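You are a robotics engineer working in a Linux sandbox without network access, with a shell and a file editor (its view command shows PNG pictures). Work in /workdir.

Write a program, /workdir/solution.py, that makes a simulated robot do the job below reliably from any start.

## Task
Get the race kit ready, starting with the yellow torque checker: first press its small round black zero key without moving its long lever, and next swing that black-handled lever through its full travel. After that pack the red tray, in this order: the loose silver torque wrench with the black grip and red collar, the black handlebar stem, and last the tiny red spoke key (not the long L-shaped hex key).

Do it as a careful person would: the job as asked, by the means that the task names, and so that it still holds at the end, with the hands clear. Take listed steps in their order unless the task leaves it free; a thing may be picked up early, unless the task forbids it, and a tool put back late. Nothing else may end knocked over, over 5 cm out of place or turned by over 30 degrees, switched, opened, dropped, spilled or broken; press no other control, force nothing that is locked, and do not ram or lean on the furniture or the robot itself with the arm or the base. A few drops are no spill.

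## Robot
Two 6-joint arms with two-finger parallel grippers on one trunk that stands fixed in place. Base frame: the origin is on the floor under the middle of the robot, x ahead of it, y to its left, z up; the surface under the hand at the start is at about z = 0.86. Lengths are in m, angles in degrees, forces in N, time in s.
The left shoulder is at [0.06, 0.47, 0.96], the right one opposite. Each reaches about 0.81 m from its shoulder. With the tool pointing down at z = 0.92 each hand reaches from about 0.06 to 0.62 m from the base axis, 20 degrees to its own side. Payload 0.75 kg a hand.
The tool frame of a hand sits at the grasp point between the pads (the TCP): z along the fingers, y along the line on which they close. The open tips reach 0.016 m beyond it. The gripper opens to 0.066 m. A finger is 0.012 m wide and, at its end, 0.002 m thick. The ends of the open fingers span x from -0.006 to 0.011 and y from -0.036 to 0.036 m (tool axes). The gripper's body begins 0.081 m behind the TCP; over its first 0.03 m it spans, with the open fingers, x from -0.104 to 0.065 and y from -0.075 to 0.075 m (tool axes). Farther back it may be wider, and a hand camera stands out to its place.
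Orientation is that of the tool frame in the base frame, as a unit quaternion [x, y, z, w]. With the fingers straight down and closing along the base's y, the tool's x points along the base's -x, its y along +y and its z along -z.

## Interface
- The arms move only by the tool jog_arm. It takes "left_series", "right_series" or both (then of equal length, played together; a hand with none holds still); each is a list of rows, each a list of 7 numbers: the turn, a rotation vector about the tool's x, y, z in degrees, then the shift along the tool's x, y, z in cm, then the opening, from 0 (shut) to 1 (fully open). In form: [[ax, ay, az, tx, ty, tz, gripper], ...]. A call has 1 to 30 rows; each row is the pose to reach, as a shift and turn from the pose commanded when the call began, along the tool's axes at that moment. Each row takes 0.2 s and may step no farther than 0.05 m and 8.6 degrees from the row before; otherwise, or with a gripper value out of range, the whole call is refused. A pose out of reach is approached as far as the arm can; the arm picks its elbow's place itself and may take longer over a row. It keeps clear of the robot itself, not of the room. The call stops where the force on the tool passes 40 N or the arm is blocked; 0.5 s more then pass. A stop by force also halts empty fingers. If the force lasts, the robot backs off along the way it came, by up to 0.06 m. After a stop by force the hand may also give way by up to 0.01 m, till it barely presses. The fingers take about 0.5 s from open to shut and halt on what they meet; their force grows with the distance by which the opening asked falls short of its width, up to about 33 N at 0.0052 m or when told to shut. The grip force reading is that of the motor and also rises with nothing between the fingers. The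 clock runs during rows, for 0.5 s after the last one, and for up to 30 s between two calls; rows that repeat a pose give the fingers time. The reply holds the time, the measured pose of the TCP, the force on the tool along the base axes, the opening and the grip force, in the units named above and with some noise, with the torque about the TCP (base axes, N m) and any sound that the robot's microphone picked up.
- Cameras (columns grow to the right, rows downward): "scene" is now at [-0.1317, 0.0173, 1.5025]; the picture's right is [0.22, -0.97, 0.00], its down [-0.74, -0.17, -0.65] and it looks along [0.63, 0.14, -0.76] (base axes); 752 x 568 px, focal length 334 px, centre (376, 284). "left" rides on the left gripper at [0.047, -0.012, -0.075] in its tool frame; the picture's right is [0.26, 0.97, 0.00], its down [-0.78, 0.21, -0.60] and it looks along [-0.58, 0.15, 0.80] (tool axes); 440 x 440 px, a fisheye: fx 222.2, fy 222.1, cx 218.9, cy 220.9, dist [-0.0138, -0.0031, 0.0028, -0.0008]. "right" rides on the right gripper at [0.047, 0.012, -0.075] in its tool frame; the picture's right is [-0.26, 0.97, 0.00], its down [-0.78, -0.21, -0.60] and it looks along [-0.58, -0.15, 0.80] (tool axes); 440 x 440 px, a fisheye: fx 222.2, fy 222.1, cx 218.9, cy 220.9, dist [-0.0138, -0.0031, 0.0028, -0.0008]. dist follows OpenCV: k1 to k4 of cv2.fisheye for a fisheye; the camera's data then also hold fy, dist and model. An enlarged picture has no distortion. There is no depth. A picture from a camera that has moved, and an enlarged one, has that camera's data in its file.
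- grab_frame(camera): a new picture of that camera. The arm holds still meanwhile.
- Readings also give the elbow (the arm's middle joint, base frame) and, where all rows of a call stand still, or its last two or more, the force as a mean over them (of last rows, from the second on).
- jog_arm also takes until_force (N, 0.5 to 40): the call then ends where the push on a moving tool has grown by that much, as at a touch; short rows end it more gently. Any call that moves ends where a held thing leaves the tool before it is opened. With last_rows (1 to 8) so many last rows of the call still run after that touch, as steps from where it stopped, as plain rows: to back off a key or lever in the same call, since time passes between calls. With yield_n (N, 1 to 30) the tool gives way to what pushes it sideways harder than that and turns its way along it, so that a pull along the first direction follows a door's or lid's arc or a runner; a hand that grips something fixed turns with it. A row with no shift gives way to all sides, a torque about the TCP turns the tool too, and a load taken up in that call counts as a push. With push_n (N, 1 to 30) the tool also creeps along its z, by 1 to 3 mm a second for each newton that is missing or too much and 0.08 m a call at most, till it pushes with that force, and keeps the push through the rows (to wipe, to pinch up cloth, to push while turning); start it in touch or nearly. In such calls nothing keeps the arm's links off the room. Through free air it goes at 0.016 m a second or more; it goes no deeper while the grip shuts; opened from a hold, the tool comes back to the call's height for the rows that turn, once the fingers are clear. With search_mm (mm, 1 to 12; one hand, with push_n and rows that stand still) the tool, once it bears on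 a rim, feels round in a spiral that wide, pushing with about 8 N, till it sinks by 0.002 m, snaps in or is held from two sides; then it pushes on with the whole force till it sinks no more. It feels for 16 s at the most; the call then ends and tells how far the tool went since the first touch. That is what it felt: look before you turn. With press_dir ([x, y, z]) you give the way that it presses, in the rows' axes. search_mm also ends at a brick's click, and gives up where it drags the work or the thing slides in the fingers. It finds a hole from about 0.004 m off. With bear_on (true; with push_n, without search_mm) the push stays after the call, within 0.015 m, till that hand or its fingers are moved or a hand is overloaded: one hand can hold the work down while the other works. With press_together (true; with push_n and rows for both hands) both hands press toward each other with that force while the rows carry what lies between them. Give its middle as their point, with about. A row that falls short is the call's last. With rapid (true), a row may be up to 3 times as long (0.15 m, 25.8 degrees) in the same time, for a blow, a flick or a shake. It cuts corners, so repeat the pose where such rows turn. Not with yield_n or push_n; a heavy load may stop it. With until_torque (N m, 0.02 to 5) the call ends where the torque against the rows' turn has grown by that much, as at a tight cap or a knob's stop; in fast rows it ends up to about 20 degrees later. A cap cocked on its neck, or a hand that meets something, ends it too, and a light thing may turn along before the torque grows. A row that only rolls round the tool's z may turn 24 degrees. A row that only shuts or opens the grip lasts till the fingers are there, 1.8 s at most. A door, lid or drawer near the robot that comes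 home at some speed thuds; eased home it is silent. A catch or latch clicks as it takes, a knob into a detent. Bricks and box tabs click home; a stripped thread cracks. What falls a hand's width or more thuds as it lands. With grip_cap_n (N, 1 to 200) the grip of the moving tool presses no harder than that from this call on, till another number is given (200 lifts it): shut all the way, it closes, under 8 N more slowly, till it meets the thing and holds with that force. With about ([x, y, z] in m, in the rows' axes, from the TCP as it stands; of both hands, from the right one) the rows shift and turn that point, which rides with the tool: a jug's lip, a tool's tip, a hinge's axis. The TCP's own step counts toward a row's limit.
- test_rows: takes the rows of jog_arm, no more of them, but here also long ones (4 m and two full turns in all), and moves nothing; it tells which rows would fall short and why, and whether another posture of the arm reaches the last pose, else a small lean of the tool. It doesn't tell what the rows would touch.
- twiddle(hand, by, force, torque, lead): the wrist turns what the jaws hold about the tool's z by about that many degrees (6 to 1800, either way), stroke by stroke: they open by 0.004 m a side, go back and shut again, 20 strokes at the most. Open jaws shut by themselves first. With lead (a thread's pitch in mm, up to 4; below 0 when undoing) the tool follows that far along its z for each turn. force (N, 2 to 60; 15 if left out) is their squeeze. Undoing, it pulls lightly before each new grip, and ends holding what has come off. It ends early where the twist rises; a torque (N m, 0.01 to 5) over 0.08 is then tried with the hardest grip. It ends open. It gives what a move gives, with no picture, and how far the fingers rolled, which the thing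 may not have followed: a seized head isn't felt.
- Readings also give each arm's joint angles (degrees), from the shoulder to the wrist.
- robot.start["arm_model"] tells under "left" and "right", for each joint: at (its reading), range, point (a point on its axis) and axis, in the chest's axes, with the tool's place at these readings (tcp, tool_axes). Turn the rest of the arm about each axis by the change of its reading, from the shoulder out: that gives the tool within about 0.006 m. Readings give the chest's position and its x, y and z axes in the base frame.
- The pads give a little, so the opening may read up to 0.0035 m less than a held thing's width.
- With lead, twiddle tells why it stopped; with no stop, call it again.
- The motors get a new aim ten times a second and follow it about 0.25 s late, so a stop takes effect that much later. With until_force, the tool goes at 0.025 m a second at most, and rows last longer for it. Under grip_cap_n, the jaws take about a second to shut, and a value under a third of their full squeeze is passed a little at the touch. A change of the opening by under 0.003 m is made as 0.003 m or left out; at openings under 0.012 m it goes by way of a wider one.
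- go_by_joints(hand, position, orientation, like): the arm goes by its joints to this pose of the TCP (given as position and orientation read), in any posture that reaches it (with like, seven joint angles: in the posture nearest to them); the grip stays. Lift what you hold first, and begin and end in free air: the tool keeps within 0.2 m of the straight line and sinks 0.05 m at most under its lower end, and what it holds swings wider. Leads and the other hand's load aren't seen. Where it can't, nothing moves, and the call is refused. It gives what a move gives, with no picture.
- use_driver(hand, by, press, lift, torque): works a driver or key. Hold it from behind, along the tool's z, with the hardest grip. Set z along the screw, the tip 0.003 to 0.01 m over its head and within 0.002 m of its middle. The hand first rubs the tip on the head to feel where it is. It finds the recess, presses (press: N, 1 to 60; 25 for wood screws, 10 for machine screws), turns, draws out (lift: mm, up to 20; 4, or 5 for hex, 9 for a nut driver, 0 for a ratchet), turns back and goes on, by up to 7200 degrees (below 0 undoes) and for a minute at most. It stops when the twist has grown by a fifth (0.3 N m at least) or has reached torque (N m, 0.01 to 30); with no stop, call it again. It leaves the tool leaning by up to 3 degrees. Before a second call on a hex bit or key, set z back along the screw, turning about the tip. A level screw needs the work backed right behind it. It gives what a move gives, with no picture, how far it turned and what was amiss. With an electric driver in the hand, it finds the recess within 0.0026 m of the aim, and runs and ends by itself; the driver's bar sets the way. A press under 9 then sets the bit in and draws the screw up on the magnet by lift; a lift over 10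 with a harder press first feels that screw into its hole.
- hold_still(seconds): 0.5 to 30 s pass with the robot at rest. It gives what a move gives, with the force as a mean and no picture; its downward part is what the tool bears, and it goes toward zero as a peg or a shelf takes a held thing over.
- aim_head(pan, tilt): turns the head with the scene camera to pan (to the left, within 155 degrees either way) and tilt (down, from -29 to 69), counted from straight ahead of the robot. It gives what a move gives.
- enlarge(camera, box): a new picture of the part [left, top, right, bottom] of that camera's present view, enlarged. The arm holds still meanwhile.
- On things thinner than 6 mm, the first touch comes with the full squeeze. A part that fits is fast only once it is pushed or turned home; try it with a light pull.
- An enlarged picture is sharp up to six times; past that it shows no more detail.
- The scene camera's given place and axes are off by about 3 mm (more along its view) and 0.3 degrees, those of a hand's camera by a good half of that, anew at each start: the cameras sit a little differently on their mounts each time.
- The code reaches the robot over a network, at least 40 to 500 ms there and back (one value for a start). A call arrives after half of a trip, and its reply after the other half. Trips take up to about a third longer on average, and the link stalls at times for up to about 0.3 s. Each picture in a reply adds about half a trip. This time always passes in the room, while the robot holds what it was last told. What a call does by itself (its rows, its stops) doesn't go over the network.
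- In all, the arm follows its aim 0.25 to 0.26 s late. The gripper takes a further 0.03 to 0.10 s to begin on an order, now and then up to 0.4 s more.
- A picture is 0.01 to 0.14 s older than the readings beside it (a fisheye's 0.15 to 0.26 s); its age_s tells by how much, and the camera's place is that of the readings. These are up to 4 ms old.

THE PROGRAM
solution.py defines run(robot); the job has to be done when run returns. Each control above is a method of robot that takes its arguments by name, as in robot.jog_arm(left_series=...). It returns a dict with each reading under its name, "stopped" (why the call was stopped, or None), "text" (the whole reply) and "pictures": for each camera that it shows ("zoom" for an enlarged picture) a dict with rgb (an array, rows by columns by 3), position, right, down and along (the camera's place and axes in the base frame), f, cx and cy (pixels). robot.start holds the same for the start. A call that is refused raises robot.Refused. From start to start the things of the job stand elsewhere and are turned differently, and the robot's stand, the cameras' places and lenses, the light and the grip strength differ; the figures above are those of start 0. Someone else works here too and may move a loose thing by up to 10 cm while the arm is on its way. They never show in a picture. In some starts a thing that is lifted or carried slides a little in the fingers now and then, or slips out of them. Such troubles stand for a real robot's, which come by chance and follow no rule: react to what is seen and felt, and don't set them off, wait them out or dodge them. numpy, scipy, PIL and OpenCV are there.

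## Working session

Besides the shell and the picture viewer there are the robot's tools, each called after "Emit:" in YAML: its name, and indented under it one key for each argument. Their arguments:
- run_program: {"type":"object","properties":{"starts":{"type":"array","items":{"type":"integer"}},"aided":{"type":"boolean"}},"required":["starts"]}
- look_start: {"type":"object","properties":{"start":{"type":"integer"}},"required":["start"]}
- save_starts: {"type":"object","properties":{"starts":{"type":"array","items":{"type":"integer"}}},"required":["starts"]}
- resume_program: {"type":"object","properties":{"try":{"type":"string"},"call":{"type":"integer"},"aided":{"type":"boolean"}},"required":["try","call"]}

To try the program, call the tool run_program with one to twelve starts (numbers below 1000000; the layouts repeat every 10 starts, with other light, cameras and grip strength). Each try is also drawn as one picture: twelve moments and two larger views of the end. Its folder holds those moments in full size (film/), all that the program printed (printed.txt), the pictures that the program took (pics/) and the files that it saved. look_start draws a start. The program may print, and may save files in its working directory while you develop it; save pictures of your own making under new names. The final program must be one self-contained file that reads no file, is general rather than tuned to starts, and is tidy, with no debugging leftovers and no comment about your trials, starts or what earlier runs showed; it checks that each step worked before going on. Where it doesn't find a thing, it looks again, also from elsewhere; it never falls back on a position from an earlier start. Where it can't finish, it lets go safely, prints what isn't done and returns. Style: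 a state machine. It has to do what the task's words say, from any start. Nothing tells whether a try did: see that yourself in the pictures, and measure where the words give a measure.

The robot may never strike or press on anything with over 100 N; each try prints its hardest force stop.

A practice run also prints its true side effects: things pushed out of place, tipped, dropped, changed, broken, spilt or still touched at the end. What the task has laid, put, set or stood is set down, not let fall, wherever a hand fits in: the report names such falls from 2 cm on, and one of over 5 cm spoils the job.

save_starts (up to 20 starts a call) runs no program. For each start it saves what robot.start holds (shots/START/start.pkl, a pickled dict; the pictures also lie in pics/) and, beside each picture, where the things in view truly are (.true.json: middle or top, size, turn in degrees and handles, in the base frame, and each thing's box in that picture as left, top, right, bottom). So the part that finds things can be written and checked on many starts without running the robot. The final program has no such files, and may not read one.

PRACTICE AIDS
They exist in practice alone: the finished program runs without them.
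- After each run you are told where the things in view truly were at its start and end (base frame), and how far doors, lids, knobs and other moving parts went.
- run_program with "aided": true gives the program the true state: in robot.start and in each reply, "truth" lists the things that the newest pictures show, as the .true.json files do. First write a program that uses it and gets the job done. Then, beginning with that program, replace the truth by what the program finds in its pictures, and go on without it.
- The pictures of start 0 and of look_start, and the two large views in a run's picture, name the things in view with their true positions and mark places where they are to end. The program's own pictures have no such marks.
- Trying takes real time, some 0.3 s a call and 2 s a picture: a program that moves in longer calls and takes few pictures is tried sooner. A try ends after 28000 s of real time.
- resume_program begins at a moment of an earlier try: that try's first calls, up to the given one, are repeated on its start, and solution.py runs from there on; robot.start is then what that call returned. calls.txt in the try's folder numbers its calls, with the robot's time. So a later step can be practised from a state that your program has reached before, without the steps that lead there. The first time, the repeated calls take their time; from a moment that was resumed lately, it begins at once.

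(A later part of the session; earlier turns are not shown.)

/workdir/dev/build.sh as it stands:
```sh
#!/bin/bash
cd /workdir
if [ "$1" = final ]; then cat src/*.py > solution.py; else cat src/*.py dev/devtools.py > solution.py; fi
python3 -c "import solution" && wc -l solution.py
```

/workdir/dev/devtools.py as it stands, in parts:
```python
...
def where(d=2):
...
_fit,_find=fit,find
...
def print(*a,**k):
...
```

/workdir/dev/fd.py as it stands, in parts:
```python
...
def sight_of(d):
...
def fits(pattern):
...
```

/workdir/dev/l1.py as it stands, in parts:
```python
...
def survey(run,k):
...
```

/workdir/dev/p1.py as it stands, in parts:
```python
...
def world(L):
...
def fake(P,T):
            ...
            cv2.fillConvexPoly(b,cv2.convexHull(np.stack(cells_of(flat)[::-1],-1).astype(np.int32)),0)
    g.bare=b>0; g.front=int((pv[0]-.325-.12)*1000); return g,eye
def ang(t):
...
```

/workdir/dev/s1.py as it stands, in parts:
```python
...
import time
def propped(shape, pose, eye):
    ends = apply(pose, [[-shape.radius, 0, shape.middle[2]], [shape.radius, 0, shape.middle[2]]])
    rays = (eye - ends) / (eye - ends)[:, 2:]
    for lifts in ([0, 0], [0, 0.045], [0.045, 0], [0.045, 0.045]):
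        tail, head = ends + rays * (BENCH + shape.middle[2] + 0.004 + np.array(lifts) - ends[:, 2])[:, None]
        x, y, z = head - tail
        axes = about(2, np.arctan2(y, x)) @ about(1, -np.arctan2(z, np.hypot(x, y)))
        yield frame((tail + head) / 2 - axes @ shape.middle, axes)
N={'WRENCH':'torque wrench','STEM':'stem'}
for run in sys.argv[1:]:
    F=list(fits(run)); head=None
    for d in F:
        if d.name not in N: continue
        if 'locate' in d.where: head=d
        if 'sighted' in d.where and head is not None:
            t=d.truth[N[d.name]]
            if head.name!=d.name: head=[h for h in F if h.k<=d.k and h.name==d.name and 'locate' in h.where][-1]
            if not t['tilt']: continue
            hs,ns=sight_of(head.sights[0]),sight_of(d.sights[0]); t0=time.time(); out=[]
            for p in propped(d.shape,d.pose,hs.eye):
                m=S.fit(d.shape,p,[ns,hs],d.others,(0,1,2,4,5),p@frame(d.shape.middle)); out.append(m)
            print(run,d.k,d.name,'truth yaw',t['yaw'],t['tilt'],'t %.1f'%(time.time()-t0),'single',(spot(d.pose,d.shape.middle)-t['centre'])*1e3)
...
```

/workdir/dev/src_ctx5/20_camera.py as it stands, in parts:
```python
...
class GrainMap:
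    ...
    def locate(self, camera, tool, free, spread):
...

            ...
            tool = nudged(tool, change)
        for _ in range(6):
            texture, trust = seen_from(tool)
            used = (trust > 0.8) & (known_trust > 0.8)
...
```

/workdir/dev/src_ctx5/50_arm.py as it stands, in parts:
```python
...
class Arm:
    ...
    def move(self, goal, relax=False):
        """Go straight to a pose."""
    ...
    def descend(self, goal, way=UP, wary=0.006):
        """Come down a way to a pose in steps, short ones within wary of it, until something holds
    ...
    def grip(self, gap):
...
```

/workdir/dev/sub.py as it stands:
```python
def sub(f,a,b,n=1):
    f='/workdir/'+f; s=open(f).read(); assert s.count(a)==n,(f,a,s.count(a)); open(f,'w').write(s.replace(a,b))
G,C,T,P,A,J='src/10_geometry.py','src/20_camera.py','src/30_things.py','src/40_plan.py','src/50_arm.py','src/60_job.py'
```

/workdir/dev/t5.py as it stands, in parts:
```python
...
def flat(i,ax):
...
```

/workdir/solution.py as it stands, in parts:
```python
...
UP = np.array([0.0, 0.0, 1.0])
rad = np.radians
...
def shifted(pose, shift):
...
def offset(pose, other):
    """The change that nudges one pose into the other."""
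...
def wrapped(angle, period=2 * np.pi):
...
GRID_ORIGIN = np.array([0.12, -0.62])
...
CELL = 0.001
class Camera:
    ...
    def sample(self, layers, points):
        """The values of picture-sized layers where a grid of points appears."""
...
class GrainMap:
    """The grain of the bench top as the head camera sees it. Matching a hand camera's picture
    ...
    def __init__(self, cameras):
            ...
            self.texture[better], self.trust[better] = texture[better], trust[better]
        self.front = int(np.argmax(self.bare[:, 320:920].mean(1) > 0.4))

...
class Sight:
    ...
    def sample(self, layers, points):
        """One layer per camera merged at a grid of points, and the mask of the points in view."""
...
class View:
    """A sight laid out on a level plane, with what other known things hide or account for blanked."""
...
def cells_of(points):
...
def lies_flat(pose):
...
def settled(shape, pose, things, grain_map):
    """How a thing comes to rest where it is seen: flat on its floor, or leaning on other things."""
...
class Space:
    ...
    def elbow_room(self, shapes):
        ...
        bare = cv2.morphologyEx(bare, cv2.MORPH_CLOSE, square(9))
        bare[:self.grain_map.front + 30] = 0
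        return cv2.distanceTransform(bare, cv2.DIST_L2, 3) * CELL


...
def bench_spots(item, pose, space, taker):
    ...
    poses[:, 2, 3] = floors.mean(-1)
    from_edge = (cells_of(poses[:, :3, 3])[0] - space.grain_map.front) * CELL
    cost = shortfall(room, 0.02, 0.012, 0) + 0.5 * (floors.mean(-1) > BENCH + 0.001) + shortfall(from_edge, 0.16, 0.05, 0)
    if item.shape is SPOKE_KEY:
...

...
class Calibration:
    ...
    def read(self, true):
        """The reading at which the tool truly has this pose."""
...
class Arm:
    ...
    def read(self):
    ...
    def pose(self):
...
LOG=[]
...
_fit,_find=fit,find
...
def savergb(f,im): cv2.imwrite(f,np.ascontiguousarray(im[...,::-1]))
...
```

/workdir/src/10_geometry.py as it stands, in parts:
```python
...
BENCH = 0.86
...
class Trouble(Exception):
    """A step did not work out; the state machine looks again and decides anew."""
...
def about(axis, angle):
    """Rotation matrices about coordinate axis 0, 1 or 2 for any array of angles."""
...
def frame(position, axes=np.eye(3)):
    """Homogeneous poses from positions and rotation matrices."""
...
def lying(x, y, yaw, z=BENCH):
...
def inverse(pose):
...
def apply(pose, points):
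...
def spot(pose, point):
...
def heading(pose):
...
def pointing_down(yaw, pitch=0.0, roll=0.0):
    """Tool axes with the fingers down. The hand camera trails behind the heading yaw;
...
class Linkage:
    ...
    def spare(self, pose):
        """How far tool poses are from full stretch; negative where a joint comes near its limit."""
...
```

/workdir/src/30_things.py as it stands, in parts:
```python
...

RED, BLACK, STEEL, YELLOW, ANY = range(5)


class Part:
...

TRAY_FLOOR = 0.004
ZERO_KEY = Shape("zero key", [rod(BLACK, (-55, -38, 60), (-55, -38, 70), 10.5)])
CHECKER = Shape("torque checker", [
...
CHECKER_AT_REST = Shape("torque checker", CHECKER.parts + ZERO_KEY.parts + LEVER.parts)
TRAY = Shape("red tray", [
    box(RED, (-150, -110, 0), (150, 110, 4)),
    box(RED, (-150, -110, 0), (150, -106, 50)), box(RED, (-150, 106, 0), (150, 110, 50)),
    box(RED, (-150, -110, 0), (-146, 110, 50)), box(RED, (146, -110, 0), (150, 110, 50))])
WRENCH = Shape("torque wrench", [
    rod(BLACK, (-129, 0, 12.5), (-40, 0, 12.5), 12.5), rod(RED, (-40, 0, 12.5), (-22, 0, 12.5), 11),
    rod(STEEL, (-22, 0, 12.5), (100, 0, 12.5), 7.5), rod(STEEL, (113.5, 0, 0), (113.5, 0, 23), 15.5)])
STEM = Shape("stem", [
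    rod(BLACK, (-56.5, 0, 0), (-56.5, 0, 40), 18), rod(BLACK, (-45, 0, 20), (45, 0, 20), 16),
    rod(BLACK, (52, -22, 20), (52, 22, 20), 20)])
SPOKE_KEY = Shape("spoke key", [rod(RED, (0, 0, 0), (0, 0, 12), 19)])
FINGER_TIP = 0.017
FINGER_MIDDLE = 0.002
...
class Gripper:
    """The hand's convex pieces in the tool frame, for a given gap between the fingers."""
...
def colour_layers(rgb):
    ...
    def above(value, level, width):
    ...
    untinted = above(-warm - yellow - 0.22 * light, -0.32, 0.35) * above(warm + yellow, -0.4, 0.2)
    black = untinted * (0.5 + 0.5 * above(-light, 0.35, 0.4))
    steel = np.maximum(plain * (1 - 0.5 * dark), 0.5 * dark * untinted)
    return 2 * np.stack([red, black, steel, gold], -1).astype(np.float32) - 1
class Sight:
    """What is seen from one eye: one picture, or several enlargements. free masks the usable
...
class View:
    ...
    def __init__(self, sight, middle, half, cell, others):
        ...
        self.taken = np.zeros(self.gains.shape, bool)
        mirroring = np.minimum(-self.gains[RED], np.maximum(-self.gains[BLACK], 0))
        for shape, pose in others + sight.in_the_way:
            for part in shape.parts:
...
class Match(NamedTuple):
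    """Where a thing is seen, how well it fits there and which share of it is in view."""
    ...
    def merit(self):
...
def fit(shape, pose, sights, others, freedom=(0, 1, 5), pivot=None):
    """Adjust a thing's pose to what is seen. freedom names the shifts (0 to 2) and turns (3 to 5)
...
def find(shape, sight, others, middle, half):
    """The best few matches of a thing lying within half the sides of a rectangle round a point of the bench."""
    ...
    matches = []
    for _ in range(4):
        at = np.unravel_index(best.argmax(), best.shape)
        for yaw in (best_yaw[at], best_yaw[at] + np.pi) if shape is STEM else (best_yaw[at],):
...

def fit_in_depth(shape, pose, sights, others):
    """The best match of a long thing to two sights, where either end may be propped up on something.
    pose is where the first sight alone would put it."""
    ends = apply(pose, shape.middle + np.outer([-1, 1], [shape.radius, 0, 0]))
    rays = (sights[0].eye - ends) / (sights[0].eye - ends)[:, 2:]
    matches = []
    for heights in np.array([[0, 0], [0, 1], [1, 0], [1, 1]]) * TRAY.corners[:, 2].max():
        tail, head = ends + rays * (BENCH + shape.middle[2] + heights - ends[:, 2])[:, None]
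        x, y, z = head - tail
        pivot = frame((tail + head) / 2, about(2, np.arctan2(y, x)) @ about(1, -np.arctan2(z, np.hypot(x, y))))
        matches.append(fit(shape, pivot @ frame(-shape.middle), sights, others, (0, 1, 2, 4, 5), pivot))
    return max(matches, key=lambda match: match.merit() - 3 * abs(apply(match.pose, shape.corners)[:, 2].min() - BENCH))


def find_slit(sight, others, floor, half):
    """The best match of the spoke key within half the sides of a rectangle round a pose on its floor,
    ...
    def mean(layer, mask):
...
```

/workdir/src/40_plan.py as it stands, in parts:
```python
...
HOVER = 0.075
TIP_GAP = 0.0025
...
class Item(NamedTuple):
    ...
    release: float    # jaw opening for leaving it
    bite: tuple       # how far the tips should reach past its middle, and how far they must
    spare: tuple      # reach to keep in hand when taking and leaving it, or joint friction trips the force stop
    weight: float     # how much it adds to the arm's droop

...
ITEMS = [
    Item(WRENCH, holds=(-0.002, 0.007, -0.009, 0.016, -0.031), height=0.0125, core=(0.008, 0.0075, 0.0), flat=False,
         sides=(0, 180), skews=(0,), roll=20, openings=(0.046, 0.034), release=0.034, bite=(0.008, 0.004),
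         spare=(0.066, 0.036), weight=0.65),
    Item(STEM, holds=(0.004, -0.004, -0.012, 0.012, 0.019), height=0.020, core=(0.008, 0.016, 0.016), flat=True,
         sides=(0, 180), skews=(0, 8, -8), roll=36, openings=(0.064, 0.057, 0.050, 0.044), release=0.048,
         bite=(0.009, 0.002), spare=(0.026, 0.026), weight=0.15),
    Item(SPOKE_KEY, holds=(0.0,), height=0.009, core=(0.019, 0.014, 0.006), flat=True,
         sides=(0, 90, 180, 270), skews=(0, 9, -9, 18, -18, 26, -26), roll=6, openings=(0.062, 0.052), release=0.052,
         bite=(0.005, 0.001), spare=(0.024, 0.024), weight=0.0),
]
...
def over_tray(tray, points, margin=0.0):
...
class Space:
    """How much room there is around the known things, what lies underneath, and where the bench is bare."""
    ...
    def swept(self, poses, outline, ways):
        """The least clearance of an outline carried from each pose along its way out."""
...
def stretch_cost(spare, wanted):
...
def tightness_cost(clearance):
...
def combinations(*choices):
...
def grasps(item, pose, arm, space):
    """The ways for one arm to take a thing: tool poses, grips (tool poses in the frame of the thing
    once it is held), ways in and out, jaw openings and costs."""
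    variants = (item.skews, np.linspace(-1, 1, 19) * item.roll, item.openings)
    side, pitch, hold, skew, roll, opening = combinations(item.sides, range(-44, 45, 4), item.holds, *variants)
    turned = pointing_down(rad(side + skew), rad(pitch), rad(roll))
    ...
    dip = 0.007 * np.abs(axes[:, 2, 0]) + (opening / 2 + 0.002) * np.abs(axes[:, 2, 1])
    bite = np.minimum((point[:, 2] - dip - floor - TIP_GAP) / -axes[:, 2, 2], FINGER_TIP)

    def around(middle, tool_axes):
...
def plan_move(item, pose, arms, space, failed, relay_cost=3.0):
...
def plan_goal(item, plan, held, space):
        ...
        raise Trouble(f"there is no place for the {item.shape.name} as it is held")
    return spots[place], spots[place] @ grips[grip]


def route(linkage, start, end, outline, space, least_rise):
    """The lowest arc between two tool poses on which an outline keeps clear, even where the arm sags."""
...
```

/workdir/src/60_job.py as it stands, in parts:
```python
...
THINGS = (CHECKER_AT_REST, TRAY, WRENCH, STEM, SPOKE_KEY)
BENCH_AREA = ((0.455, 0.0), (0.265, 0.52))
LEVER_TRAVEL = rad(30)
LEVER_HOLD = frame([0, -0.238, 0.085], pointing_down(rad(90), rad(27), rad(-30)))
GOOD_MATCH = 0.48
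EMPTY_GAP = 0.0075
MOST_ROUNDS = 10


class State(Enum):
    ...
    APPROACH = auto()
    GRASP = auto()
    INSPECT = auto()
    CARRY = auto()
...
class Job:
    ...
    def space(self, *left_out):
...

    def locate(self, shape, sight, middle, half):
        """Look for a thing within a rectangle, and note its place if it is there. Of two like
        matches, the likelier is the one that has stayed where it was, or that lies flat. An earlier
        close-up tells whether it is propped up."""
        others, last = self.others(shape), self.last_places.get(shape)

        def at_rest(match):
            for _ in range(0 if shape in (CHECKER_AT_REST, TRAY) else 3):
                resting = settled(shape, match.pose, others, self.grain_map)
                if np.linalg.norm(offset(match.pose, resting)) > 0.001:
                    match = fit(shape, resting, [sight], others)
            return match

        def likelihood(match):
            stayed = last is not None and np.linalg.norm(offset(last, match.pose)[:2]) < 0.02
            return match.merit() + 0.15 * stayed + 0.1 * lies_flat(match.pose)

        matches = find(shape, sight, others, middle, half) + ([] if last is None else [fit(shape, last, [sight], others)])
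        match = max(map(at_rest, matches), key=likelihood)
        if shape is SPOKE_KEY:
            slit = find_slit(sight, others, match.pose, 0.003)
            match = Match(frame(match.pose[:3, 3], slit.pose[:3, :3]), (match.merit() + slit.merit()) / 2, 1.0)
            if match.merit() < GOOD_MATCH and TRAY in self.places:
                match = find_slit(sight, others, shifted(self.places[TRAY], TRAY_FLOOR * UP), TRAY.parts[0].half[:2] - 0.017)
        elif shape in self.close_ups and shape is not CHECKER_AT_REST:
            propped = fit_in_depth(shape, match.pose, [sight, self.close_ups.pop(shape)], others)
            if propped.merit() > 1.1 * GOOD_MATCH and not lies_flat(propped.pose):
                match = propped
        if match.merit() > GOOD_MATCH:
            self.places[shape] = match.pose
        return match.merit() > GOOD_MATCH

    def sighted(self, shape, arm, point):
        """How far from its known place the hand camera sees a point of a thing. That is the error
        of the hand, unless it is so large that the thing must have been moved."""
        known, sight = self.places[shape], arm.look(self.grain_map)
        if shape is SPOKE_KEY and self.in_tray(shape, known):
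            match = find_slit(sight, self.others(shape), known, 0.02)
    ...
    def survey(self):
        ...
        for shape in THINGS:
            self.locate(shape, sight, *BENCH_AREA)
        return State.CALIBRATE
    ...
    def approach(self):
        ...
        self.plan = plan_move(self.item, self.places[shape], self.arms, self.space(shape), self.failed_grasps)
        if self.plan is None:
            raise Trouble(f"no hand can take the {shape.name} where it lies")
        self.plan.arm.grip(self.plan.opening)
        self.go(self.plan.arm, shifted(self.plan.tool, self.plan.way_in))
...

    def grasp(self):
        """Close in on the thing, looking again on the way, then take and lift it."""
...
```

View /workdir/view/m.png

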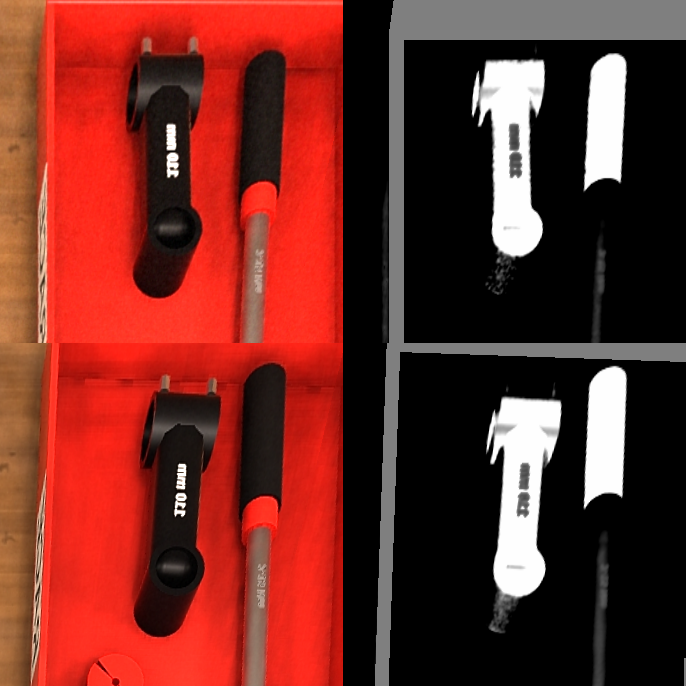

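```bash
cd /workdir/dev && cat v4.py | cut -c1-250; ls ../runs/*/fits.pkl; (python3 replay.py 015_start63 >/dev/null 2>&1 &) ; python3 replay.py 015_start66 | tail -1
```

```text
from fd import *
N={'STEM':'stem','WRENCH':'torque wrench','SPOKE_KEY':'spoke key','CHECKER_AT_REST':'torque checker zero key','TRAY':'red race tray'}
last=None
for d in fits(sys.argv[1]):
    if d.name not in sys.argv[2].split(','): continue
    sig=(d.run,d.where,np.round(d.pose[:2,3]/.01).tolist())
    if 'locate' in d.where and sig in globals().setdefault('seen',[]): continue
    seen.append(sig) if 'locate' in d.where else 0
    m=S._fit(d.shape,d.pose,[sight_of(x) for x in d.sights],d.others,*d.args)
    t=d.truth.get(N[d.name])
    def e(p,q,v):
        mid=ZERO_KEY.middle if d.name.startswith('CH') else d.shape.middle
        return '%-18s %5.1f q%.2f v%.2f'%((spot(p,mid)-t['centre'])*1e3,np.degrees(wrapped(heading(p)-rad(t.get('yaw') or 0))),q,v)
    print(d.run[9:],d.k,d.where.split('/')[-1][:7].ljust(7),d.name[:4],'old',e(*d.result),' new',e(*m))
../runs/009_start20/fits.pkl
../runs/009_start22/fits.pkl
../runs/009_start25/fits.pkl
../runs/014_start69/fits.pkl
../runs/014_start78/fits.pkl
```

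```bash
cd /workdir/dev && cat > ed.py <<'E'
from sub import *
sub(T,'''    black = untinted * (0.5 + 0.5 * above(-light, 0.35, 0.4))
''','''    mirroring_red = above(-light - warm, 0.3, 0.3) * above(warm - 2 * yellow, 0.0, 0.2)
    black = np.maximum(untinted * (0.5 + 0.5 * above(-light, 0.35, 0.4)), 0.7 * mirroring_red)
''')
sub(T,'''def fit_in_depth(shape, pose, sights, others):
    """The best match of a long thing to two sights, where either end may be propped up on something.
    pose is where the first sight alone would put it."""
    ends = apply(pose, shape.middle + np.outer([-1, 1], [shape.radius, 0, 0]))
    rays = (sights[0].eye - ends) / (sights[0].eye - ends)[:, 2:]
    matches = []
    for heights in np.array([[0, 0], [0, 1], [1, 0], [1, 1]]) * TRAY.corners[:, 2].max():
        tail, head = ends + rays * (BENCH + shape.middle[2] + heights - ends[:, 2])[:, None]
        x, y, z = head - tail
        pivot = frame((tail + head) / 2, about(2, np.arctan2(y, x)) @ about(1, -np.arctan2(z, np.hypot(x, y))))
        matches.append(fit(shape, pivot @ frame(-shape.middle), sights, others, (0, 1, 2, 4, 5), pivot))
    return max(matches, key=lambda match: match.merit() - 3 * abs(apply(match.pose, shape.corners)[:, 2].min() - BENCH))
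''','''def propped(shape, pose, eye):
    """Poses of a long thing that look alike from an eye: flat, and with either or both ends as high as the tray's rim."""
    ends = apply(pose, shape.middle + np.outer([-1, 1], [shape.radius, 0, 0]))
    rays = (eye - ends) / (eye - ends)[:, 2:]
    for heights in np.array([[0, 0], [0, 1], [1, 0], [1, 1]]) * TRAY_RIM:
        tail, head = ends + rays * (BENCH + shape.middle[2] + heights - ends[:, 2])[:, None]
        x, y, z = head - tail
        axes = about(2, np.arctan2(y, x)) @ about(1, -np.arctan2(z, np.hypot(x, y)))
        yield frame((tail + head) / 2 - axes @ shape.middle, axes)


def fit_in_depth(shape, pose, sights, others):
    """The best match of a long thing to two sights, given where the first alone would put it.
    One end should be down, or both on the rim."""
    def credit(match):
        heights = apply(match.pose, np.outer([-1, 1], [shape.radius, 0, 0]))[:, 2] - BENCH
        return match.merit() - 6 * min(abs(heights.min()), np.abs(heights - TRAY_RIM).sum())

    return max((fit(shape, start, sights, others, (0, 1, 2, 4, 5), start @ frame(shape.middle))
                for start in propped(shape, pose, sights[0].eye)), key=credit)
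''')
sub(T,'''TRAY_FLOOR = 0.004
''','''TRAY_FLOOR, TRAY_RIM = 0.004, 0.05
''')
E
python3 ed.py && ./build.sh && cat > v5.py <<'E'
from fd import *
N={'STEM':'stem','WRENCH':'torque wrench'}
import collections; R=collections.defaultdict(list)
for pat in sys.argv[1:]:
  for d in fits(pat):
    if d.name not in N or len(d.args): continue
    t=d.truth.get(N[d.name]); 
    if np.linalg.norm(spot(d.pose,d.shape.middle)-t['centre'])>.035 or t['centre'][2]>.886: continue
    key=(d.run,d.where,d.name,tuple(np.round(np.array(t['centre'][:2])/.01)),d.k if 'sighted' in d.where else 0,round(np.cos(heading(d.pose)/2),1))
    if key in globals().setdefault('seen',set()): continue
    seen.add(key)
    m=S._fit(d.shape,d.pose,[sight_of(x) for x in d.sights],d.others,*d.args)
    tray=[p for s,p in d.others if s is TRAY]; inn=bool(tray and over_tray(tray[0],np.array(t['centre'])))
    e=lambda p: np.linalg.norm((spot(p,d.shape.middle)-t['centre'])[:2])*1e3
    R[d.name,d.where.split('/')[-1][:7],inn].append((e(d.result[0]),d.result[1],e(m.pose),m.quality))
np.set_printoptions(precision=2)
for k,v in sorted(R.items()): v=np.array(v); print(k,len(v),'mean',v.mean(0),'max err',v[:,[0,2]].max(0),'min q',v[:,[1,3]].min(0))
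E
python3 v5.py '014*' '015*'
```

```text
1808 solution.py
('STEM', 'at_rest', True) 8 mean [9.14 0.69 3.76 0.75] max err [23.2   6.92] min q [0.55 0.58]
('STEM', 'locate', False) 6 mean [3.39 0.86 3.41 0.86] max err [6.8  6.97] min q [0.81 0.82]
('STEM', 'locate', True) 5 mean [9.04 0.73 4.27 0.8 ] max err [27.51  7.18] min q [0.63 0.74]
('STEM', 'sighted', False) 12 mean [3.66 0.88 3.47 0.88] max err [8.5  8.38] min q [0.82 0.84]
('STEM', 'sighted', True) 4 mean [7.67 0.6  5.36 0.62] max err [12.84  8.2 ] min q [0.48 0.47]
('WRENCH', 'at_rest', False) 2 mean [1.43 0.82 1.3  0.77] max err [2.36 2.09] min q [0.8  0.76]
('WRENCH', 'at_rest', True) 4 mean [4.08 0.71 3.84 0.71] max err [5.56 4.53] min q [0.69 0.69]
('WRENCH', 'locate', False) 6 mean [3.1  0.81 3.08 0.8 ] max err [5.83 5.68] min q [0.69 0.7 ]
('WRENCH', 'locate', True) 4 mean [3.38 0.7  4.13 0.71] max err [3.82 4.75] min q [0.69 0.69]
('WRENCH', 'sighted', False) 16 mean [3.82 0.72 3.65 0.72] max err [8.94 7.88] min q [0.43 0.43]
```

```bash
cd /workdir/dev && python3 - <<'E'
s=open('/workdir/src/60_job.py').read()
a=s.index('    def locate(self'); b=s.index('    def sighted(self')
s=s[:a]+'''    def locate(self, shape, sight, middle, half):
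        """Look for a thing within a rectangle, and note its place if it is there. Of two like matches,
        the likelier is the one that has stayed where it was, or that lies flat. If a hand camera did
        not find it there, that close-up tells whether it is propped up on something."""
        others, close_up = self.others(shape), self.close_ups.pop(shape, None)
        last = None if close_up else self.last_places.get(shape)

        def at_rest(match):
            for _ in range(0 if shape in (CHECKER_AT_REST, TRAY) else 3):
                resting = settled(shape, match.pose, others, self.grain_map)
                if np.linalg.norm(offset(match.pose, resting)) > 0.001:
                    match = fit(shape, resting, [sight], others)
            return match

        def likelihood(match):
            stayed = last is not None and np.linalg.norm(offset(last, match.pose)[:2]) < 0.02
            on_bench = match.pose[0, 3] > self.grain_map.front
            return (match.merit() + 0.15 * stayed + 0.1 * lies_flat(match.pose)) * on_bench

        matches = find(shape, sight, others, middle, half)
        if last is not None:
            matches.append(fit(shape, last, [sight], others))
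        match = max(map(at_rest, matches), key=likelihood)
        if shape in (WRENCH, STEM) and likelihood(match) < 0.85:
            raised = [pose for each in matches for pose in propped(shape, each.pose, sight.eye)[1:]]
            match = max(match, *(at_rest(fit(shape, pose, [sight], others)) for pose in raised), key=likelihood)
        if shape in (WRENCH, STEM) and close_up:
            in_depth = fit_in_depth(shape, match.pose, [sight, close_up], others)
            if in_depth.merit() > 1.1 * GOOD_MATCH and not lies_flat(in_depth.pose):
                match = in_depth
        if shape is SPOKE_KEY:
            match = confirm_key(match, sight, others)
        if match.merit() > GOOD_MATCH:
            self.places[shape] = match.pose
        return match.merit() > GOOD_MATCH

'''+s[b:]
open('/workdir/src/60_job.py','w').write(s)
s=open('/workdir/src/30_things.py').read()
s+='''

def confirm_key(disc, sight, others):
    """The spoke key's match, given the best red disc in sight. Without a slit that is something else,
    and the key may lie in the tray, where no disc stands out."""
    slit, tray = find_slit(sight, others, disc.pose, 0.003), dict(others).get(TRAY)
    match = Match(frame(disc.pose[:3, 3], slit.pose[:3, :3]), (disc.merit() + slit.merit()) / 2, 1.0)
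    if match.merit() > GOOD_MATCH or tray is None:
        return match
    return find_slit(sight, others, shifted(tray, TRAY_FLOOR * UP), TRAY.parts[0].half[:2] - 0.017)
'''
open('/workdir/src/30_things.py','w').write(s)
E
cat > ed.py <<'E'
from sub import *
sub(J,'GOOD_MATCH = 0.48\n','')
sub(T,'RED, BLACK, STEEL, YELLOW, ANY = range(5)\n','RED, BLACK, STEEL, YELLOW, ANY = range(5)\nGOOD_MATCH = 0.48\n')
sub(T,'''    for heights in np.array([[0, 0], [0, 1], [1, 0], [1, 1]]) * TRAY_RIM:
''','''    poses = []
    for heights in np.array([[0, 0], [0, 1], [1, 0], [1, 1]]) * TRAY_RIM:
''')
sub(T,'''        yield frame((tail + head) / 2 - axes @ shape.middle, axes)
''','''        poses.append(frame((tail + head) / 2 - axes @ shape.middle, axes))
    return poses
''')
sub(C,'''        self.front = int(np.argmax(self.bare[:, 320:920].mean(1) > 0.4))''','''        self.front = GRID_ORIGIN[0] + CELL * np.argmax(self.bare[:, 320:920].mean(1) > 0.4)''')
sub(P,'''        bare[:self.grain_map.front + 30] = 0
''','''        bare[self.grain_map.points[..., 0] < self.grain_map.front + 0.03] = 0
''')
sub(P,'''    from_edge = (cells_of(poses[:, :3, 3])[0] - space.grain_map.front) * CELL
''','''    from_edge = poses[:, 0, 3] - space.grain_map.front
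''')
sub('dev/p1.py','g.front=int((pv[0]-.325-.12)*1000)','g.front=pv[0]-.325')
E
python3 ed.py && ./build.sh && cat > l2.py <<'E'
from l1 import *
import solution as S,time
N={STEM:'stem',WRENCH:'torque wrench',SPOKE_KEY:'spoke key'}
for a in sys.argv[1:]:
    run,k=a.split(':'); cams,T=survey(run,int(k)); j=S.Job.__new__(S.Job); j.places,j.last_places,j.close_ups={},{},{}; j.grain_map=GrainMap(cams); s=Sight(cams); out=[]
    S.REC=SimpleNamespace(log=[],truth={})
    for sh in THINGS:
        t0=time.time(); ok=j.locate(sh,s,*BENCH_AREA)
        if sh in N and N[sh] in T:
            t=T[N[sh]]; p=j.places.get(sh)
            out.append('%s %s t%.0f'%(sh.name[-4:],'--' if p is None else '%s dy%.0f p%.0f/%s %s'%(((spot(p,sh.middle)-t['centre'])*1e3).round(),np.degrees(wrapped(heading(p)-rad(t['yaw']),np.pi)),np.degrees(np.arccos(min(1,p[2,2]))),t['tilt'],S.LOG[-1].split(' q')[1][:4]),time.time()-t0))
    print(a[4:],' | '.join(out))
E
python3 l2.py 015_start78:335 015_start63:192 015_start78:115 015_start64:265 015_start67:257 014_start69:277 014_start61:237 014_start65:163 014_start62:263
```

```text
1824 solution.py
start78:335 ench -- t2 | stem -- t3 |  key [-0. -5.  0.] dy-2 p0/0 1.00 t0
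start63:192 ench [ 1. -4. -3.] dy-0 p0/0 0.73 t3 | stem [ 1. -4. -1.] dy1 p0/0 0.76 t1 |  key [ 1. -4.  0.] dy4 p0/0 0.98 t0
start78:115 ench [ 19.   0. -26.] dy8 p0/10 0.58 t2 | stem [-1. -4.  0.] dy0 p0/0 0.93 t0 |  key [-0. -5.  0.] dy-2 p0/0 1.00 t0
start64:265 ench [ 4.  4. -3.] dy0 p0/0 0.71 t3 | stem [10.  3. -4.] dy1 p0/14 0.85 t0 |  key [ 5.  1. -1.] dy0 p0/2 1.00 t0
start67:257 ench [ 7. -2. -3.] dy-0 p0/0 0.66 t3 | stem [11. -3. -6.] dy2 p0/166 0.90 t1 |  key [ 6. -5.  0.] dy3 p0/0 0.99 t0
start69:277 ench [ 2.  2. -3.] dy0 p0/0 0.68 t3 | stem [ 4.  1. -5.] dy-4 p23/88 0.87 t5 |  key [-1. -1.  0.] dy-1 p0/0 0.97 t0
start61:237 ench [11.  5. -2.] dy-0 p0/145 0.69 t3 | stem [13.  4. -3.] dy-3 p27/22 0.84 t2 |  key [10.  2.  0.] dy3 p0/0 0.99 t0
start65:163 ench [-4.  6.  2.] dy-2 p15/42 0.70 t3 | stem [0. 6. 0.] dy1 p0/0 0.89 t0 |  key [ 2.  5. -1.] dy1 p0/3 1.00 t0
start62:263 ench [11.  5. -3.] dy-1 p0/0 0.70 t2 | stem [10.  1. -1.] dy-0 p0/0 0.88 t0 |  key [ 7. -1.  0.] dy3 p0/0 1.00 t0
```

```bash
cd /workdir/dev && cat > l3.py <<'E'
from l1 import *
import solution as S,time
run,k=sys.argv[1].split(':'); cams,T=survey(run,int(k)); j=S.Job.__new__(S.Job); j.places,j.last_places,j.close_ups={},{},{}; j.grain_map=GrainMap(cams); s=Sight(cams)
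S.REC=SimpleNamespace(log=[],truth={})
for sh in THINGS[:2]: j.locate(sh,s,*BENCH_AREA)
print(S.LOG,j.grain_map.front)
for sh,n in((WRENCH,'torque wrench'),(STEM,'stem')):
    print(n,T[n]['centre'],T[n]['yaw'])
    for m in S._find(sh,s,j.others(sh),*BENCH_AREA): print('  ',m.pose[:2,3]*1e3,'%.0f q%.2f v%.2f'%(np.degrees(heading(m.pose)),m.quality,m.share))
v=View(s,np.array([.455,0,.88]),(.3,.5),0.0015,j.others())
rgb=s.sample([c.rgb.astype(np.float32) for c in cams],v.points)[0]
savergb('view/m.png',np.hstack([rgb,np.dstack([(v.gains[BLACK]+1)*127]*3)]).astype(np.uint8)[::-1,::-1])
E
python3 l3.py 015_start78:335
```

```text
['#0 found checker [586.8 -95.4 860.] yaw -0.5 tilt 0.0 q0.84 v1.00 ', '#0 found red tray [397.3 132.3 860.] yaw 92.8 tilt 0.0 q0.91 v1.00 ', "PRINT ['#0 found checker [586.8 -95.4 860.] yaw -0.5 tilt 0.0 q0.84 v1.00 ', '#0 found red tray [397.3 132.3 860.] yaw 92.8 tilt 0.0 q0.91 v1.00 '] 0.248"] 0.248
torque wrench [0.335, 0.137, 0.88] -88.0
   [ 676.8 -256. ] 92 q0.08 v0.02
   [219.5 363.4] 90 q-0.22 v1.00
   [265.8 287.9] 129 q0.33 v0.75
   [220.1 401.3] 92 q-0.12 v1.00
stem [0.546, 0.142, 0.91] 161.0
   [ 204.1 -289. ] -90 q0.30 v1.00
   [ 202.6 -287.6] 90 q0.30 v1.00
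   [ 201.9 -131.5] 90 q0.38 v0.99
   [ 201.8 -138.1] -90 q0.35 v0.99
   [ 201.9 -209.1] 90 q0.34 v0.99
   [ 201.9 -213.2] -90 q0.34 v0.99
   [ 201.8 -249.4] 90 q0.34 v0.99
   [ 203.1 -257.9] -93 q0.33 v0.99
```

View /workdir/view/m.png

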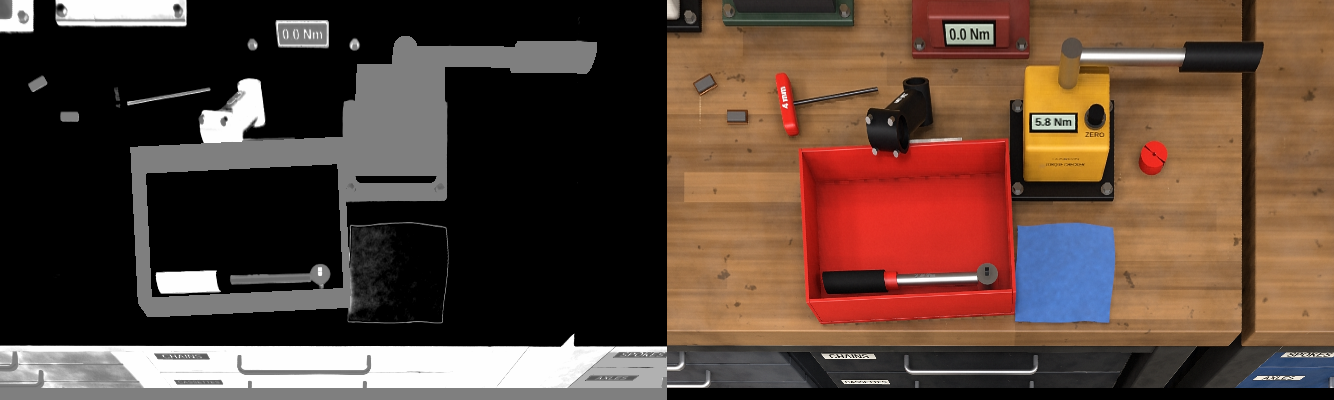

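```bash
cd /workdir/dev && cat > ed.py <<'E'
from sub import *
sub(J,'BENCH_AREA = ((0.455, 0.0), (0.265, 0.52))\n','')
sub(J,'''            self.locate(shape, sight, *BENCH_AREA)''','''            self.locate(shape, sight, (self.grain_map.front + 0.26, 0.0), (0.235, 0.52))''')
sub(T,'''    for _ in range(4):
        at =''','''    for _ in range(6):
        at =''')
sub('dev/l2.py','*BENCH_AREA','(j.grain_map.front+.26,0),(.235,.52)')
sub('dev/l3.py','*BENCH_AREA','(j.grain_map.front+.26,0),(.235,.52)',2)
E
python3 ed.py && ./build.sh && python3 l3.py 015_start78:335 | tail -20 && python3 l2.py 015_start78:335 015_start78:115 
```

```text
1823 solution.py
torque wrench [0.335, 0.137, 0.88] -88.0
   [267.2 291.9] 130 q0.30 v0.77
   [ 678.  -257.2] 92 q0.03 v0.02
   [317.5 132.7] -99 q0.21 v0.54
   [ 677.4 -229.3] 91 q0.00 v0.02
   [ 521.  -192.2] 102 q0.07 v0.71
   [692.3 -42.8] -103 q0.19 v0.68
stem [0.546, 0.142, 0.91] 161.0
   [753.2 327.9] -86 q0.69 v0.53
   [753.  327.4] 92 q0.69 v0.55
   [565.8 157.8] -47 q0.61 v0.81
   [559.9 162.1] 136 q0.64 v0.75
   [752.7 313. ] -86 q0.68 v0.53
   [753.2 319.2] 90 q0.71 v0.54
   [560.8 161. ] 138 q0.64 v0.75
   [567.2 155.2] -44 q0.61 v0.81
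   [324.  219.9] -95 q0.51 v0.67
   [324.  221.6] 85 q0.52 v0.64
   [736.6 526.7] -90 q0.54 v0.77
   [735.7 532.3] 92 q0.49 v0.79
start78:335 ench -- t3 | stem [199. 173. -30.] dy-71 p0/27 0.72 t4 |  key [-0. -5.  0.] dy-2 p0/0 1.00 t0
start78:115 ench [ 18.   1. -26.] dy8 p0/10 0.57 t3 | stem [-0. -4.  0.] dy0 p0/0 0.94 t0 |  key [-0. -5.  0.] dy-2 p0/0 1.00 t0
```

```bash
cd /workdir/dev && cat > ed.py <<'E'
from sub import *
sub(J,'''(self.grain_map.front + 0.26, 0.0), (0.235, 0.52))''','''(self.grain_map.front + 0.235, 0.0), (0.21, 0.52))''')
sub('dev/l2.py','+.26,0),(.235','+.235,0),(.21')
sub('dev/l3.py','+.26,0),(.235','+.235,0),(.21',2)
sub(T,'''        mirroring = np.minimum(-self.gains[RED], np.maximum(-self.gains[BLACK], 0))
''','''        mirroring = np.maximum(self.gains[STEEL], np.minimum(-self.gains[RED], np.maximum(-self.gains[BLACK], 0)))
''')
E
python3 ed.py && ./build.sh && python3 l3.py 015_start78:335 | tail -19 | head -7 && python3 l2.py 015_start78:335 015_start78:115 015_start63:192 014_start60:157 014_start65:204 014_start61:202 014_start69:161; python3 v5.py '014*' '015*' | grep WREN
```

```text
1823 solution.py
['#0 found checker [587. -95.2 860.] yaw -0.2 tilt 0.0 q0.84 v1.00 ', '#0 found red tray [397. 132.5 860.] yaw 92.6 tilt 0.0 q0.91 v1.00 ', "PRINT ['#0 found checker [587. -95.2 860.] yaw -0.2 tilt 0.0 q0.84 v1.00 ', '#0 found red tray [397. 132.5 860.] yaw 92.6 tilt 0.0 q0.91 v1.00 '] 0.248"] 0.248
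torque wrench [0.335, 0.137, 0.88] -88.0
   [339.4 133.7] -88 q0.82 v0.98
stem [0.546, 0.142, 0.91] 161.0
   [566.6 157. ] -48 q0.61 v0.81
   [560.2 164.1] 133 q0.65 v0.76
   [561.2 163.1] 135 q0.65 v0.76
start78:335 ench [ 1. -4. -3.] dy-0 p0/0 0.81 t0 | stem [ 4. -4. -4.] dy2 p29/27 0.85 t5 |  key [-0. -5.  0.] dy-2 p0/0 1.00 t0
start78:115 ench [ 19.   1. -26.] dy8 p0/10 0.77 t0 | stem [-0. -4.  0.] dy0 p0/0 0.94 t0 |  key [-0. -5.  0.] dy-2 p0/0 1.00 t0
start63:192 ench [ 1. -4. -3.] dy-0 p0/0 0.78 t0 | stem [ 1. -4. -1.] dy1 p0/0 0.76 t0 |  key [ 1. -4.  0.] dy4 p0/0 0.98 t0
start60:157 ench [ 7. -1. -3.] dy-0 p0/90 0.81 t0 | stem [8. 0. 0.] dy2 p0/0 0.91 t0 |  key [10. -3. -1.] dy2 p0/3 1.00 t0
start65:204 ench [ 0.  7. -7.] dy2 p0/45 0.80 t0 | stem [0. 6. 0.] dy0 p0/0 0.88 t0 |  key [ 2.  5. -1.] dy-5 p0/3 1.00 t0
start61:202 ench [11.  4. -2.] dy0 p0/135 0.76 t0 | stem [12.  3.  0.] dy0 p0/0 0.86 t0 |  key [10.  2.  0.] dy3 p0/0 0.99 t0
start69:161 ench [-1. -1. -1.] dy1 p14/14 0.85 t1 | stem [-1.  0.  0.] dy0 p0/0 0.86 t0 |  key [-1. -1.  0.] dy5 p0/0 0.97 t0
('WRENCH', 'at_rest', False) 2 mean [1.43 0.82 1.3  0.77] max err [2.36 2.09] min q [0.8  0.76]
('WRENCH', 'at_rest', True) 4 mean [4.08 0.71 3.82 0.79] max err [5.56 4.43] min q [0.69 0.77]
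('WRENCH', 'locate', False) 6 mean [3.1  0.81 3.08 0.8 ] max err [5.83 5.68] min q [0.69 0.7 ]
('WRENCH', 'locate', True) 4 mean [3.38 0.7  4.13 0.78] max err [3.82 4.75] min q [0.69 0.77]
('WRENCH', 'sighted', False) 16 mean [3.82 0.72 3.65 0.72] max err [8.94 7.88] min q [0.43 0.43]
```

```bash
cd /workdir/dev && cat > ed.py <<'E'
from sub import *
sub(P,'''    bite: tuple       # how far the tips should reach past its middle, and how far they must
''','''    bite: tuple       # how far the tips should reach past its middle, and how far they must
    depths: tuple     # limits to that reach; less of it takes less room at the sides
''')
sub(P,'''bite=(0.008, 0.004),
''','''bite=(0.008, 0.004), depths=(FINGER_TIP,),
''')
sub(P,'''         bite=(0.009, 0.002), spare''','''         bite=(0.009, -0.004), depths=(FINGER_TIP, 0.003, -0.003), spare''')
sub(P,'''         bite=(0.005, 0.001), spare''','''         bite=(0.005, 0.001), depths=(FINGER_TIP,), spare''')
sub(P,'''item.roll, item.openings)
    side, pitch, hold, skew, roll, opening =''','''item.roll, item.openings, item.depths)
    side, pitch, hold, skew, roll, opening, depth =''')
sub(P,'''    bite = np.minimum((point[:, 2] - dip - floor - TIP_GAP) / -axes[:, 2, 2], FINGER_TIP)
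''','''    bite = np.minimum((np.minimum(point[:, 2] - floor, item.height) - dip - TIP_GAP) / -axes[:, 2, 2], depth)
''')
sub(P,'''    return spots[place], spots[place] @ grips[grip]
''','''    goal, put = spots[place], spots[place] @ grips[grip]
    return goal, shifted(put, max(goal[2, 3] - apply(put, Gripper(item.width).outline)[:, 2].min(), 0) * UP)
''')
E
python3 ed.py && ./build.sh final && cat > p3.py <<'E'
from p1 import *
def show(tag,P,T,arms):
    item=ITEMS[1]; t0=time.time(); g,eye=fake(P,T); sp=Space([(s,p) for s,p in P.items() if s is not STEM],g,eye)
    pl=plan_move(item,P[STEM],arms,sp,[])
    if pl is None: print(tag,'NO PLAN t%.0f'%(time.time()-t0)); return
    a=pl.arm
    print(tag,a.hand[0],'relay' if pl.relay else 'tray ','cost %.1f'%pl.cost,ang(pl.tool),'open %.0f'%(pl.opening*1e3),'spare %.0f'%(1e3*a.linkage.spare(pl.tool)),'room %.0f'%(1e3*sp.swept(pl.tool,Gripper(pl.opening).outline,pl.way_in)),'tcp',(pl.grip[:3,3]*1e3).round(),'t%.0f'%(time.time()-t0))
if __name__=='__main__':
  for L in (1,2,3,8):
    arms,P,T=world(L); P[WRENCH]=P[TRAY]@lying(0,.05,0,.004); show(L,P,T,arms)
  arms,P,T=world(4); P[WRENCH]=P[TRAY]@lying(0,.05,0,.004)
  for x,y,w in((.494,.06,-1),(.473,.05,8),(.45,.06,0),(.47,.066,0),(.5,.045,0),(.44,.055,-10),(.51,.068,3)):
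    P[STEM]=lying(x,y,rad(w)); show((x,y,w),P,T,arms)
E
python3 p3.py
```

```text
1716 solution.py
1 l tray  cost 11.7 tilt25 roll24 open 57 spare 29 room 7 tcp [15.  0. 32.] t4
2 l tray  cost 23.8 tilt31 roll24 open 57 spare 19 room 4 tcp [12.  0. 32.] t3
3 l tray  cost 11.6 tilt25 roll24 open 57 spare 29 room 7 tcp [15.  0. 32.] t4
8 l tray  cost 3.3 tilt33 roll8 open 64 spare 35 room 13 tcp [ 6. -0. 26.] t3
(0.494, 0.06, -1) NO PLAN t5
(0.473, 0.05, 8) NO PLAN t6
(0.45, 0.06, 0) r relay cost 45.6 tilt31 roll24 open 50 spare 52 room 2 tcp [-17.   0.  39.] t6
(0.47, 0.066, 0) l tray  cost 15.8 tilt14 roll-8 open 64 spare 68 room 3 tcp [-4.  0. 30.] t6
(0.5, 0.045, 0) NO PLAN t5
(0.44, 0.055, -10) l tray  cost 25.9 tilt14 roll-12 open 44 spare 34 room 3 tcp [-16.   0.  34.] t6
(0.51, 0.068, 3) l tray  cost 22.2 tilt35 roll-16 open 64 spare 114 room 3 tcp [-19.  -0.  35.] t4
```

```bash
cd /workdir/dev && cat > p4.py <<'E'
from p3 import *
arms,P,T=world(4); P[TRAY]=shifted(P[TRAY],[0,.025,0]); P[WRENCH]=P[TRAY]@lying(0,.05,0,.004)
for x,y,w in((.494,.06,-1),(.473,.05,8),(.45,.06,0),(.5,.045,0),(.47,.042,0)):
    P[STEM]=lying(x,y,rad(w)); show((x,y,w),P,T,arms)
E
python3 p4.py; mkdir -p /tmp/old && cat src_ctx5/*.py > /tmp/old/solution.py && sed 's#/workdir.); os#/tmp/old'"'"'); os#' lib.py > /tmp/old/lib.py && cp p1.py p3.py /tmp/old/ && sed -i 's/g.front=pv\[0\]-.325/g.front=int((pv[0]-.325-.12)*1000)/' /tmp/old/p1.py && (cd /tmp/old && python3 p3.py | head -4)
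```

```text
(0.494, 0.06, -1) l tray  cost 14.6 tilt11 roll8 open 50 spare 40 room 4 tcp [-8.  0. 34.] t5
(0.473, 0.05, 8) l tray  cost 19.6 tilt20 roll20 open 50 spare 39 room 3 tcp [18.  0. 29.] t6
(0.45, 0.06, 0) l tray  cost 11.6 tilt14 roll-8 open 50 spare 72 room 5 tcp [ 3.  0. 34.] t6
(0.5, 0.045, 0) l tray  cost 34.7 tilt24 roll-24 open 50 spare 53 room 3 tcp [-3.  0. 40.] t5
(0.47, 0.042, 0) NO PLAN t6
1 l tray  cost 11.7 tilt25 roll24 open 57 spare 29 room 7 tcp [15.  0. 32.] t2
2 l tray  cost 23.8 tilt31 roll24 open 57 spare 19 room 4 tcp [12.  0. 32.] t1
3 l tray  cost 11.6 tilt25 roll24 open 57 spare 29 room 7 tcp [15.  0. 32.] t2
8 l tray  cost 3.3 tilt33 roll8 open 64 spare 35 room 13 tcp [ 6. -0. 26.] t1
```

```bash
cd /workdir/dev && cat > ed.py <<'E'
from sub import *
sub(P,'''def route(''','''def plan_shove(item, pose, arms, space):
    """For a thing that no hand can get round: the arm, and the tool poses between which its shut
    fingers push the thing to where it is easiest to take."""
    yaw, pitch, roll = combinations(range(0, 360, 15), range(0, 45, 6), range(-24, 25, 8))
    axes, hand, choices = pointing_down(rad(yaw), rad(pitch), rad(roll)), Gripper(0).outline, []
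    for side, distance in zip(*combinations(item.sides, (0.05, 0.08, 0.11))):
        way = about(2, heading(pose) + rad(side))[:, 0]
        goal, push = shifted(pose, distance * way), (distance + 0.012) * way
        tip = spot(pose, item.height * UP) - (item.shape.radius + 0.022) * way
        starts = frame(tip - axes @ [FINGER_MIDDLE, 0, FINGER_TIP], axes)
        ends = shifted(starts, push)
        room = np.min([space.swept(starts, hand, push), space.swept(starts, hand, HOVER * UP), space.swept(ends, hand, HOVER * UP),
                       item.shape.distance(apply(inverse(pose) @ starts, hand)).min(-1)], 0)
        spares = [np.min([arm.linkage.spare(shifted(tools, rise * UP)) for tools in (starts, ends) for rise in (0, HOVER)], 0)
                  for arm in arms]
        costs = tightness_cost(room) + (pitch / 28) ** 2 + (roll / 20) ** 2 + stretch_cost(np.array(spares), 0.026)
        in_the_clear = space.swept(pose, item.shape.outline, distance * way) > min(space.swept(pose, item.shape.outline, 0 * way), 0) - 0.008
        if np.isfinite(costs.min()) and in_the_clear and goal[0, 3] > space.grain_map.front + 0.08:
            which, best = np.unravel_index(costs.argmin(), costs.shape)
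            taking = min(grasps(item, goal, arm, space).costs.min(initial=100.0) for arm in arms)
            choices.append((costs.min() + taking, arms[which], starts[best], ends[best]))
    if not choices:
        raise Trouble(f"no hand can get at the {item.shape.name} where it lies")
    return min(choices, key=lambda choice: choice[0])[1:]


def route(''')
sub(J,'''        if self.plan is None:
            raise Trouble(f"no hand can take the {shape.name} where it lies")
''','''        if self.plan is None or self.plan.cost > TOO_TIGHT and self.rounds < 5:
            return State.SHOVE
''')
sub(J,'''    def grasp(self):''','''    def shove(self):
        """Push a thing that is hemmed in out into the open."""
        shape = self.item.shape
        arm, start, end = plan_shove(self.item, self.places[shape], self.arms, self.space(shape))
        arm.grip(0)
        self.go(arm, shifted(start, HOVER * UP))
        error = self.sighted(shape, arm, self.places[shape][:3, 3])
        if arm.descend(shifted(start, error)) < 0.007:
            arm.move(shifted(end, error))
        return State.RECOVER

    def grasp(self):''')
sub(J,'''    GRASP = auto()
''','''    SHOVE = auto()
    GRASP = auto()
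''')
sub(J,'''MOST_ROUNDS = 10
''','''TOO_TIGHT = 35
MOST_ROUNDS = 10
''')
E
python3 ed.py && ./build.sh final && cat > p4.py <<'E'
from p3 import *
arms,P,T=world(4); P[WRENCH]=P[TRAY]@lying(0,.05,0,.004)
for x,y,w in((.494,.06,-1),(.473,.05,8),(.5,.045,0),(.47,.042,0)):
    P[STEM]=lying(x,y,rad(w)); t0=time.time(); g,eye=fake(P,T); sp=Space([(s,p) for s,p in P.items() if s is not STEM],g,eye)
    try: a,s,e=plan_shove(ITEMS[1],P[STEM],arms,sp)
    except Trouble as t: print(t); continue
    print((x,y,w),a.hand,ang(s),(s[:3,3]*1e3).round(),(e[:3,3]*1e3).round(),'spare %.0f %.0f'%(1e3*a.linkage.spare(s),1e3*a.linkage.spare(e)),'room %.0f'%(1e3*sp.swept(s,Gripper(0).outline,e[:3,3]-s[:3,3])),'t%.0f'%(time.time()-t0))
    d=e[:3,3]-s[:3,3]; P[STEM]=shifted(P[STEM],d*(1-.012/np.linalg.norm(d))); show('   then',P,T,arms)
E
python3 p4.py
```

```text
1755 solution.py
(0.494, 0.06, -1) left tilt18 roll0 [392.  62. 897.] [454.  61. 897.] spare 100 64 room 11 t13
   then l tray  cost 9.6 tilt23 roll20 open 64 spare 30 room 5 tcp [ 8.  0. 31.] t4
(0.473, 0.05, 8) left tilt24 roll0 [371.  38. 896.] [462.  50. 896.] spare 119 79 room 11 t31
   then l tray  cost 9.5 tilt25 roll20 open 57 spare 34 room 7 tcp [14. -0. 30.] t4
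(0.5, 0.045, 0) left tilt33 roll24 [591.  48. 895.] [469.  48. 895.] spare 28 114 room 7 t25
   then l tray  cost 5.4 tilt17 roll12 open 57 spare 42 room 7 tcp [ 5.  0. 27.] t8
(0.47, 0.042, 0) left tilt34 roll16 [563.  47. 895.] [471.  47. 895.] spare 49 117 room 5 t31
   then l tray  cost 4.6 tilt20 roll12 open 57 spare 48 room 9 tcp [ 4.  0. 27.] t8
```

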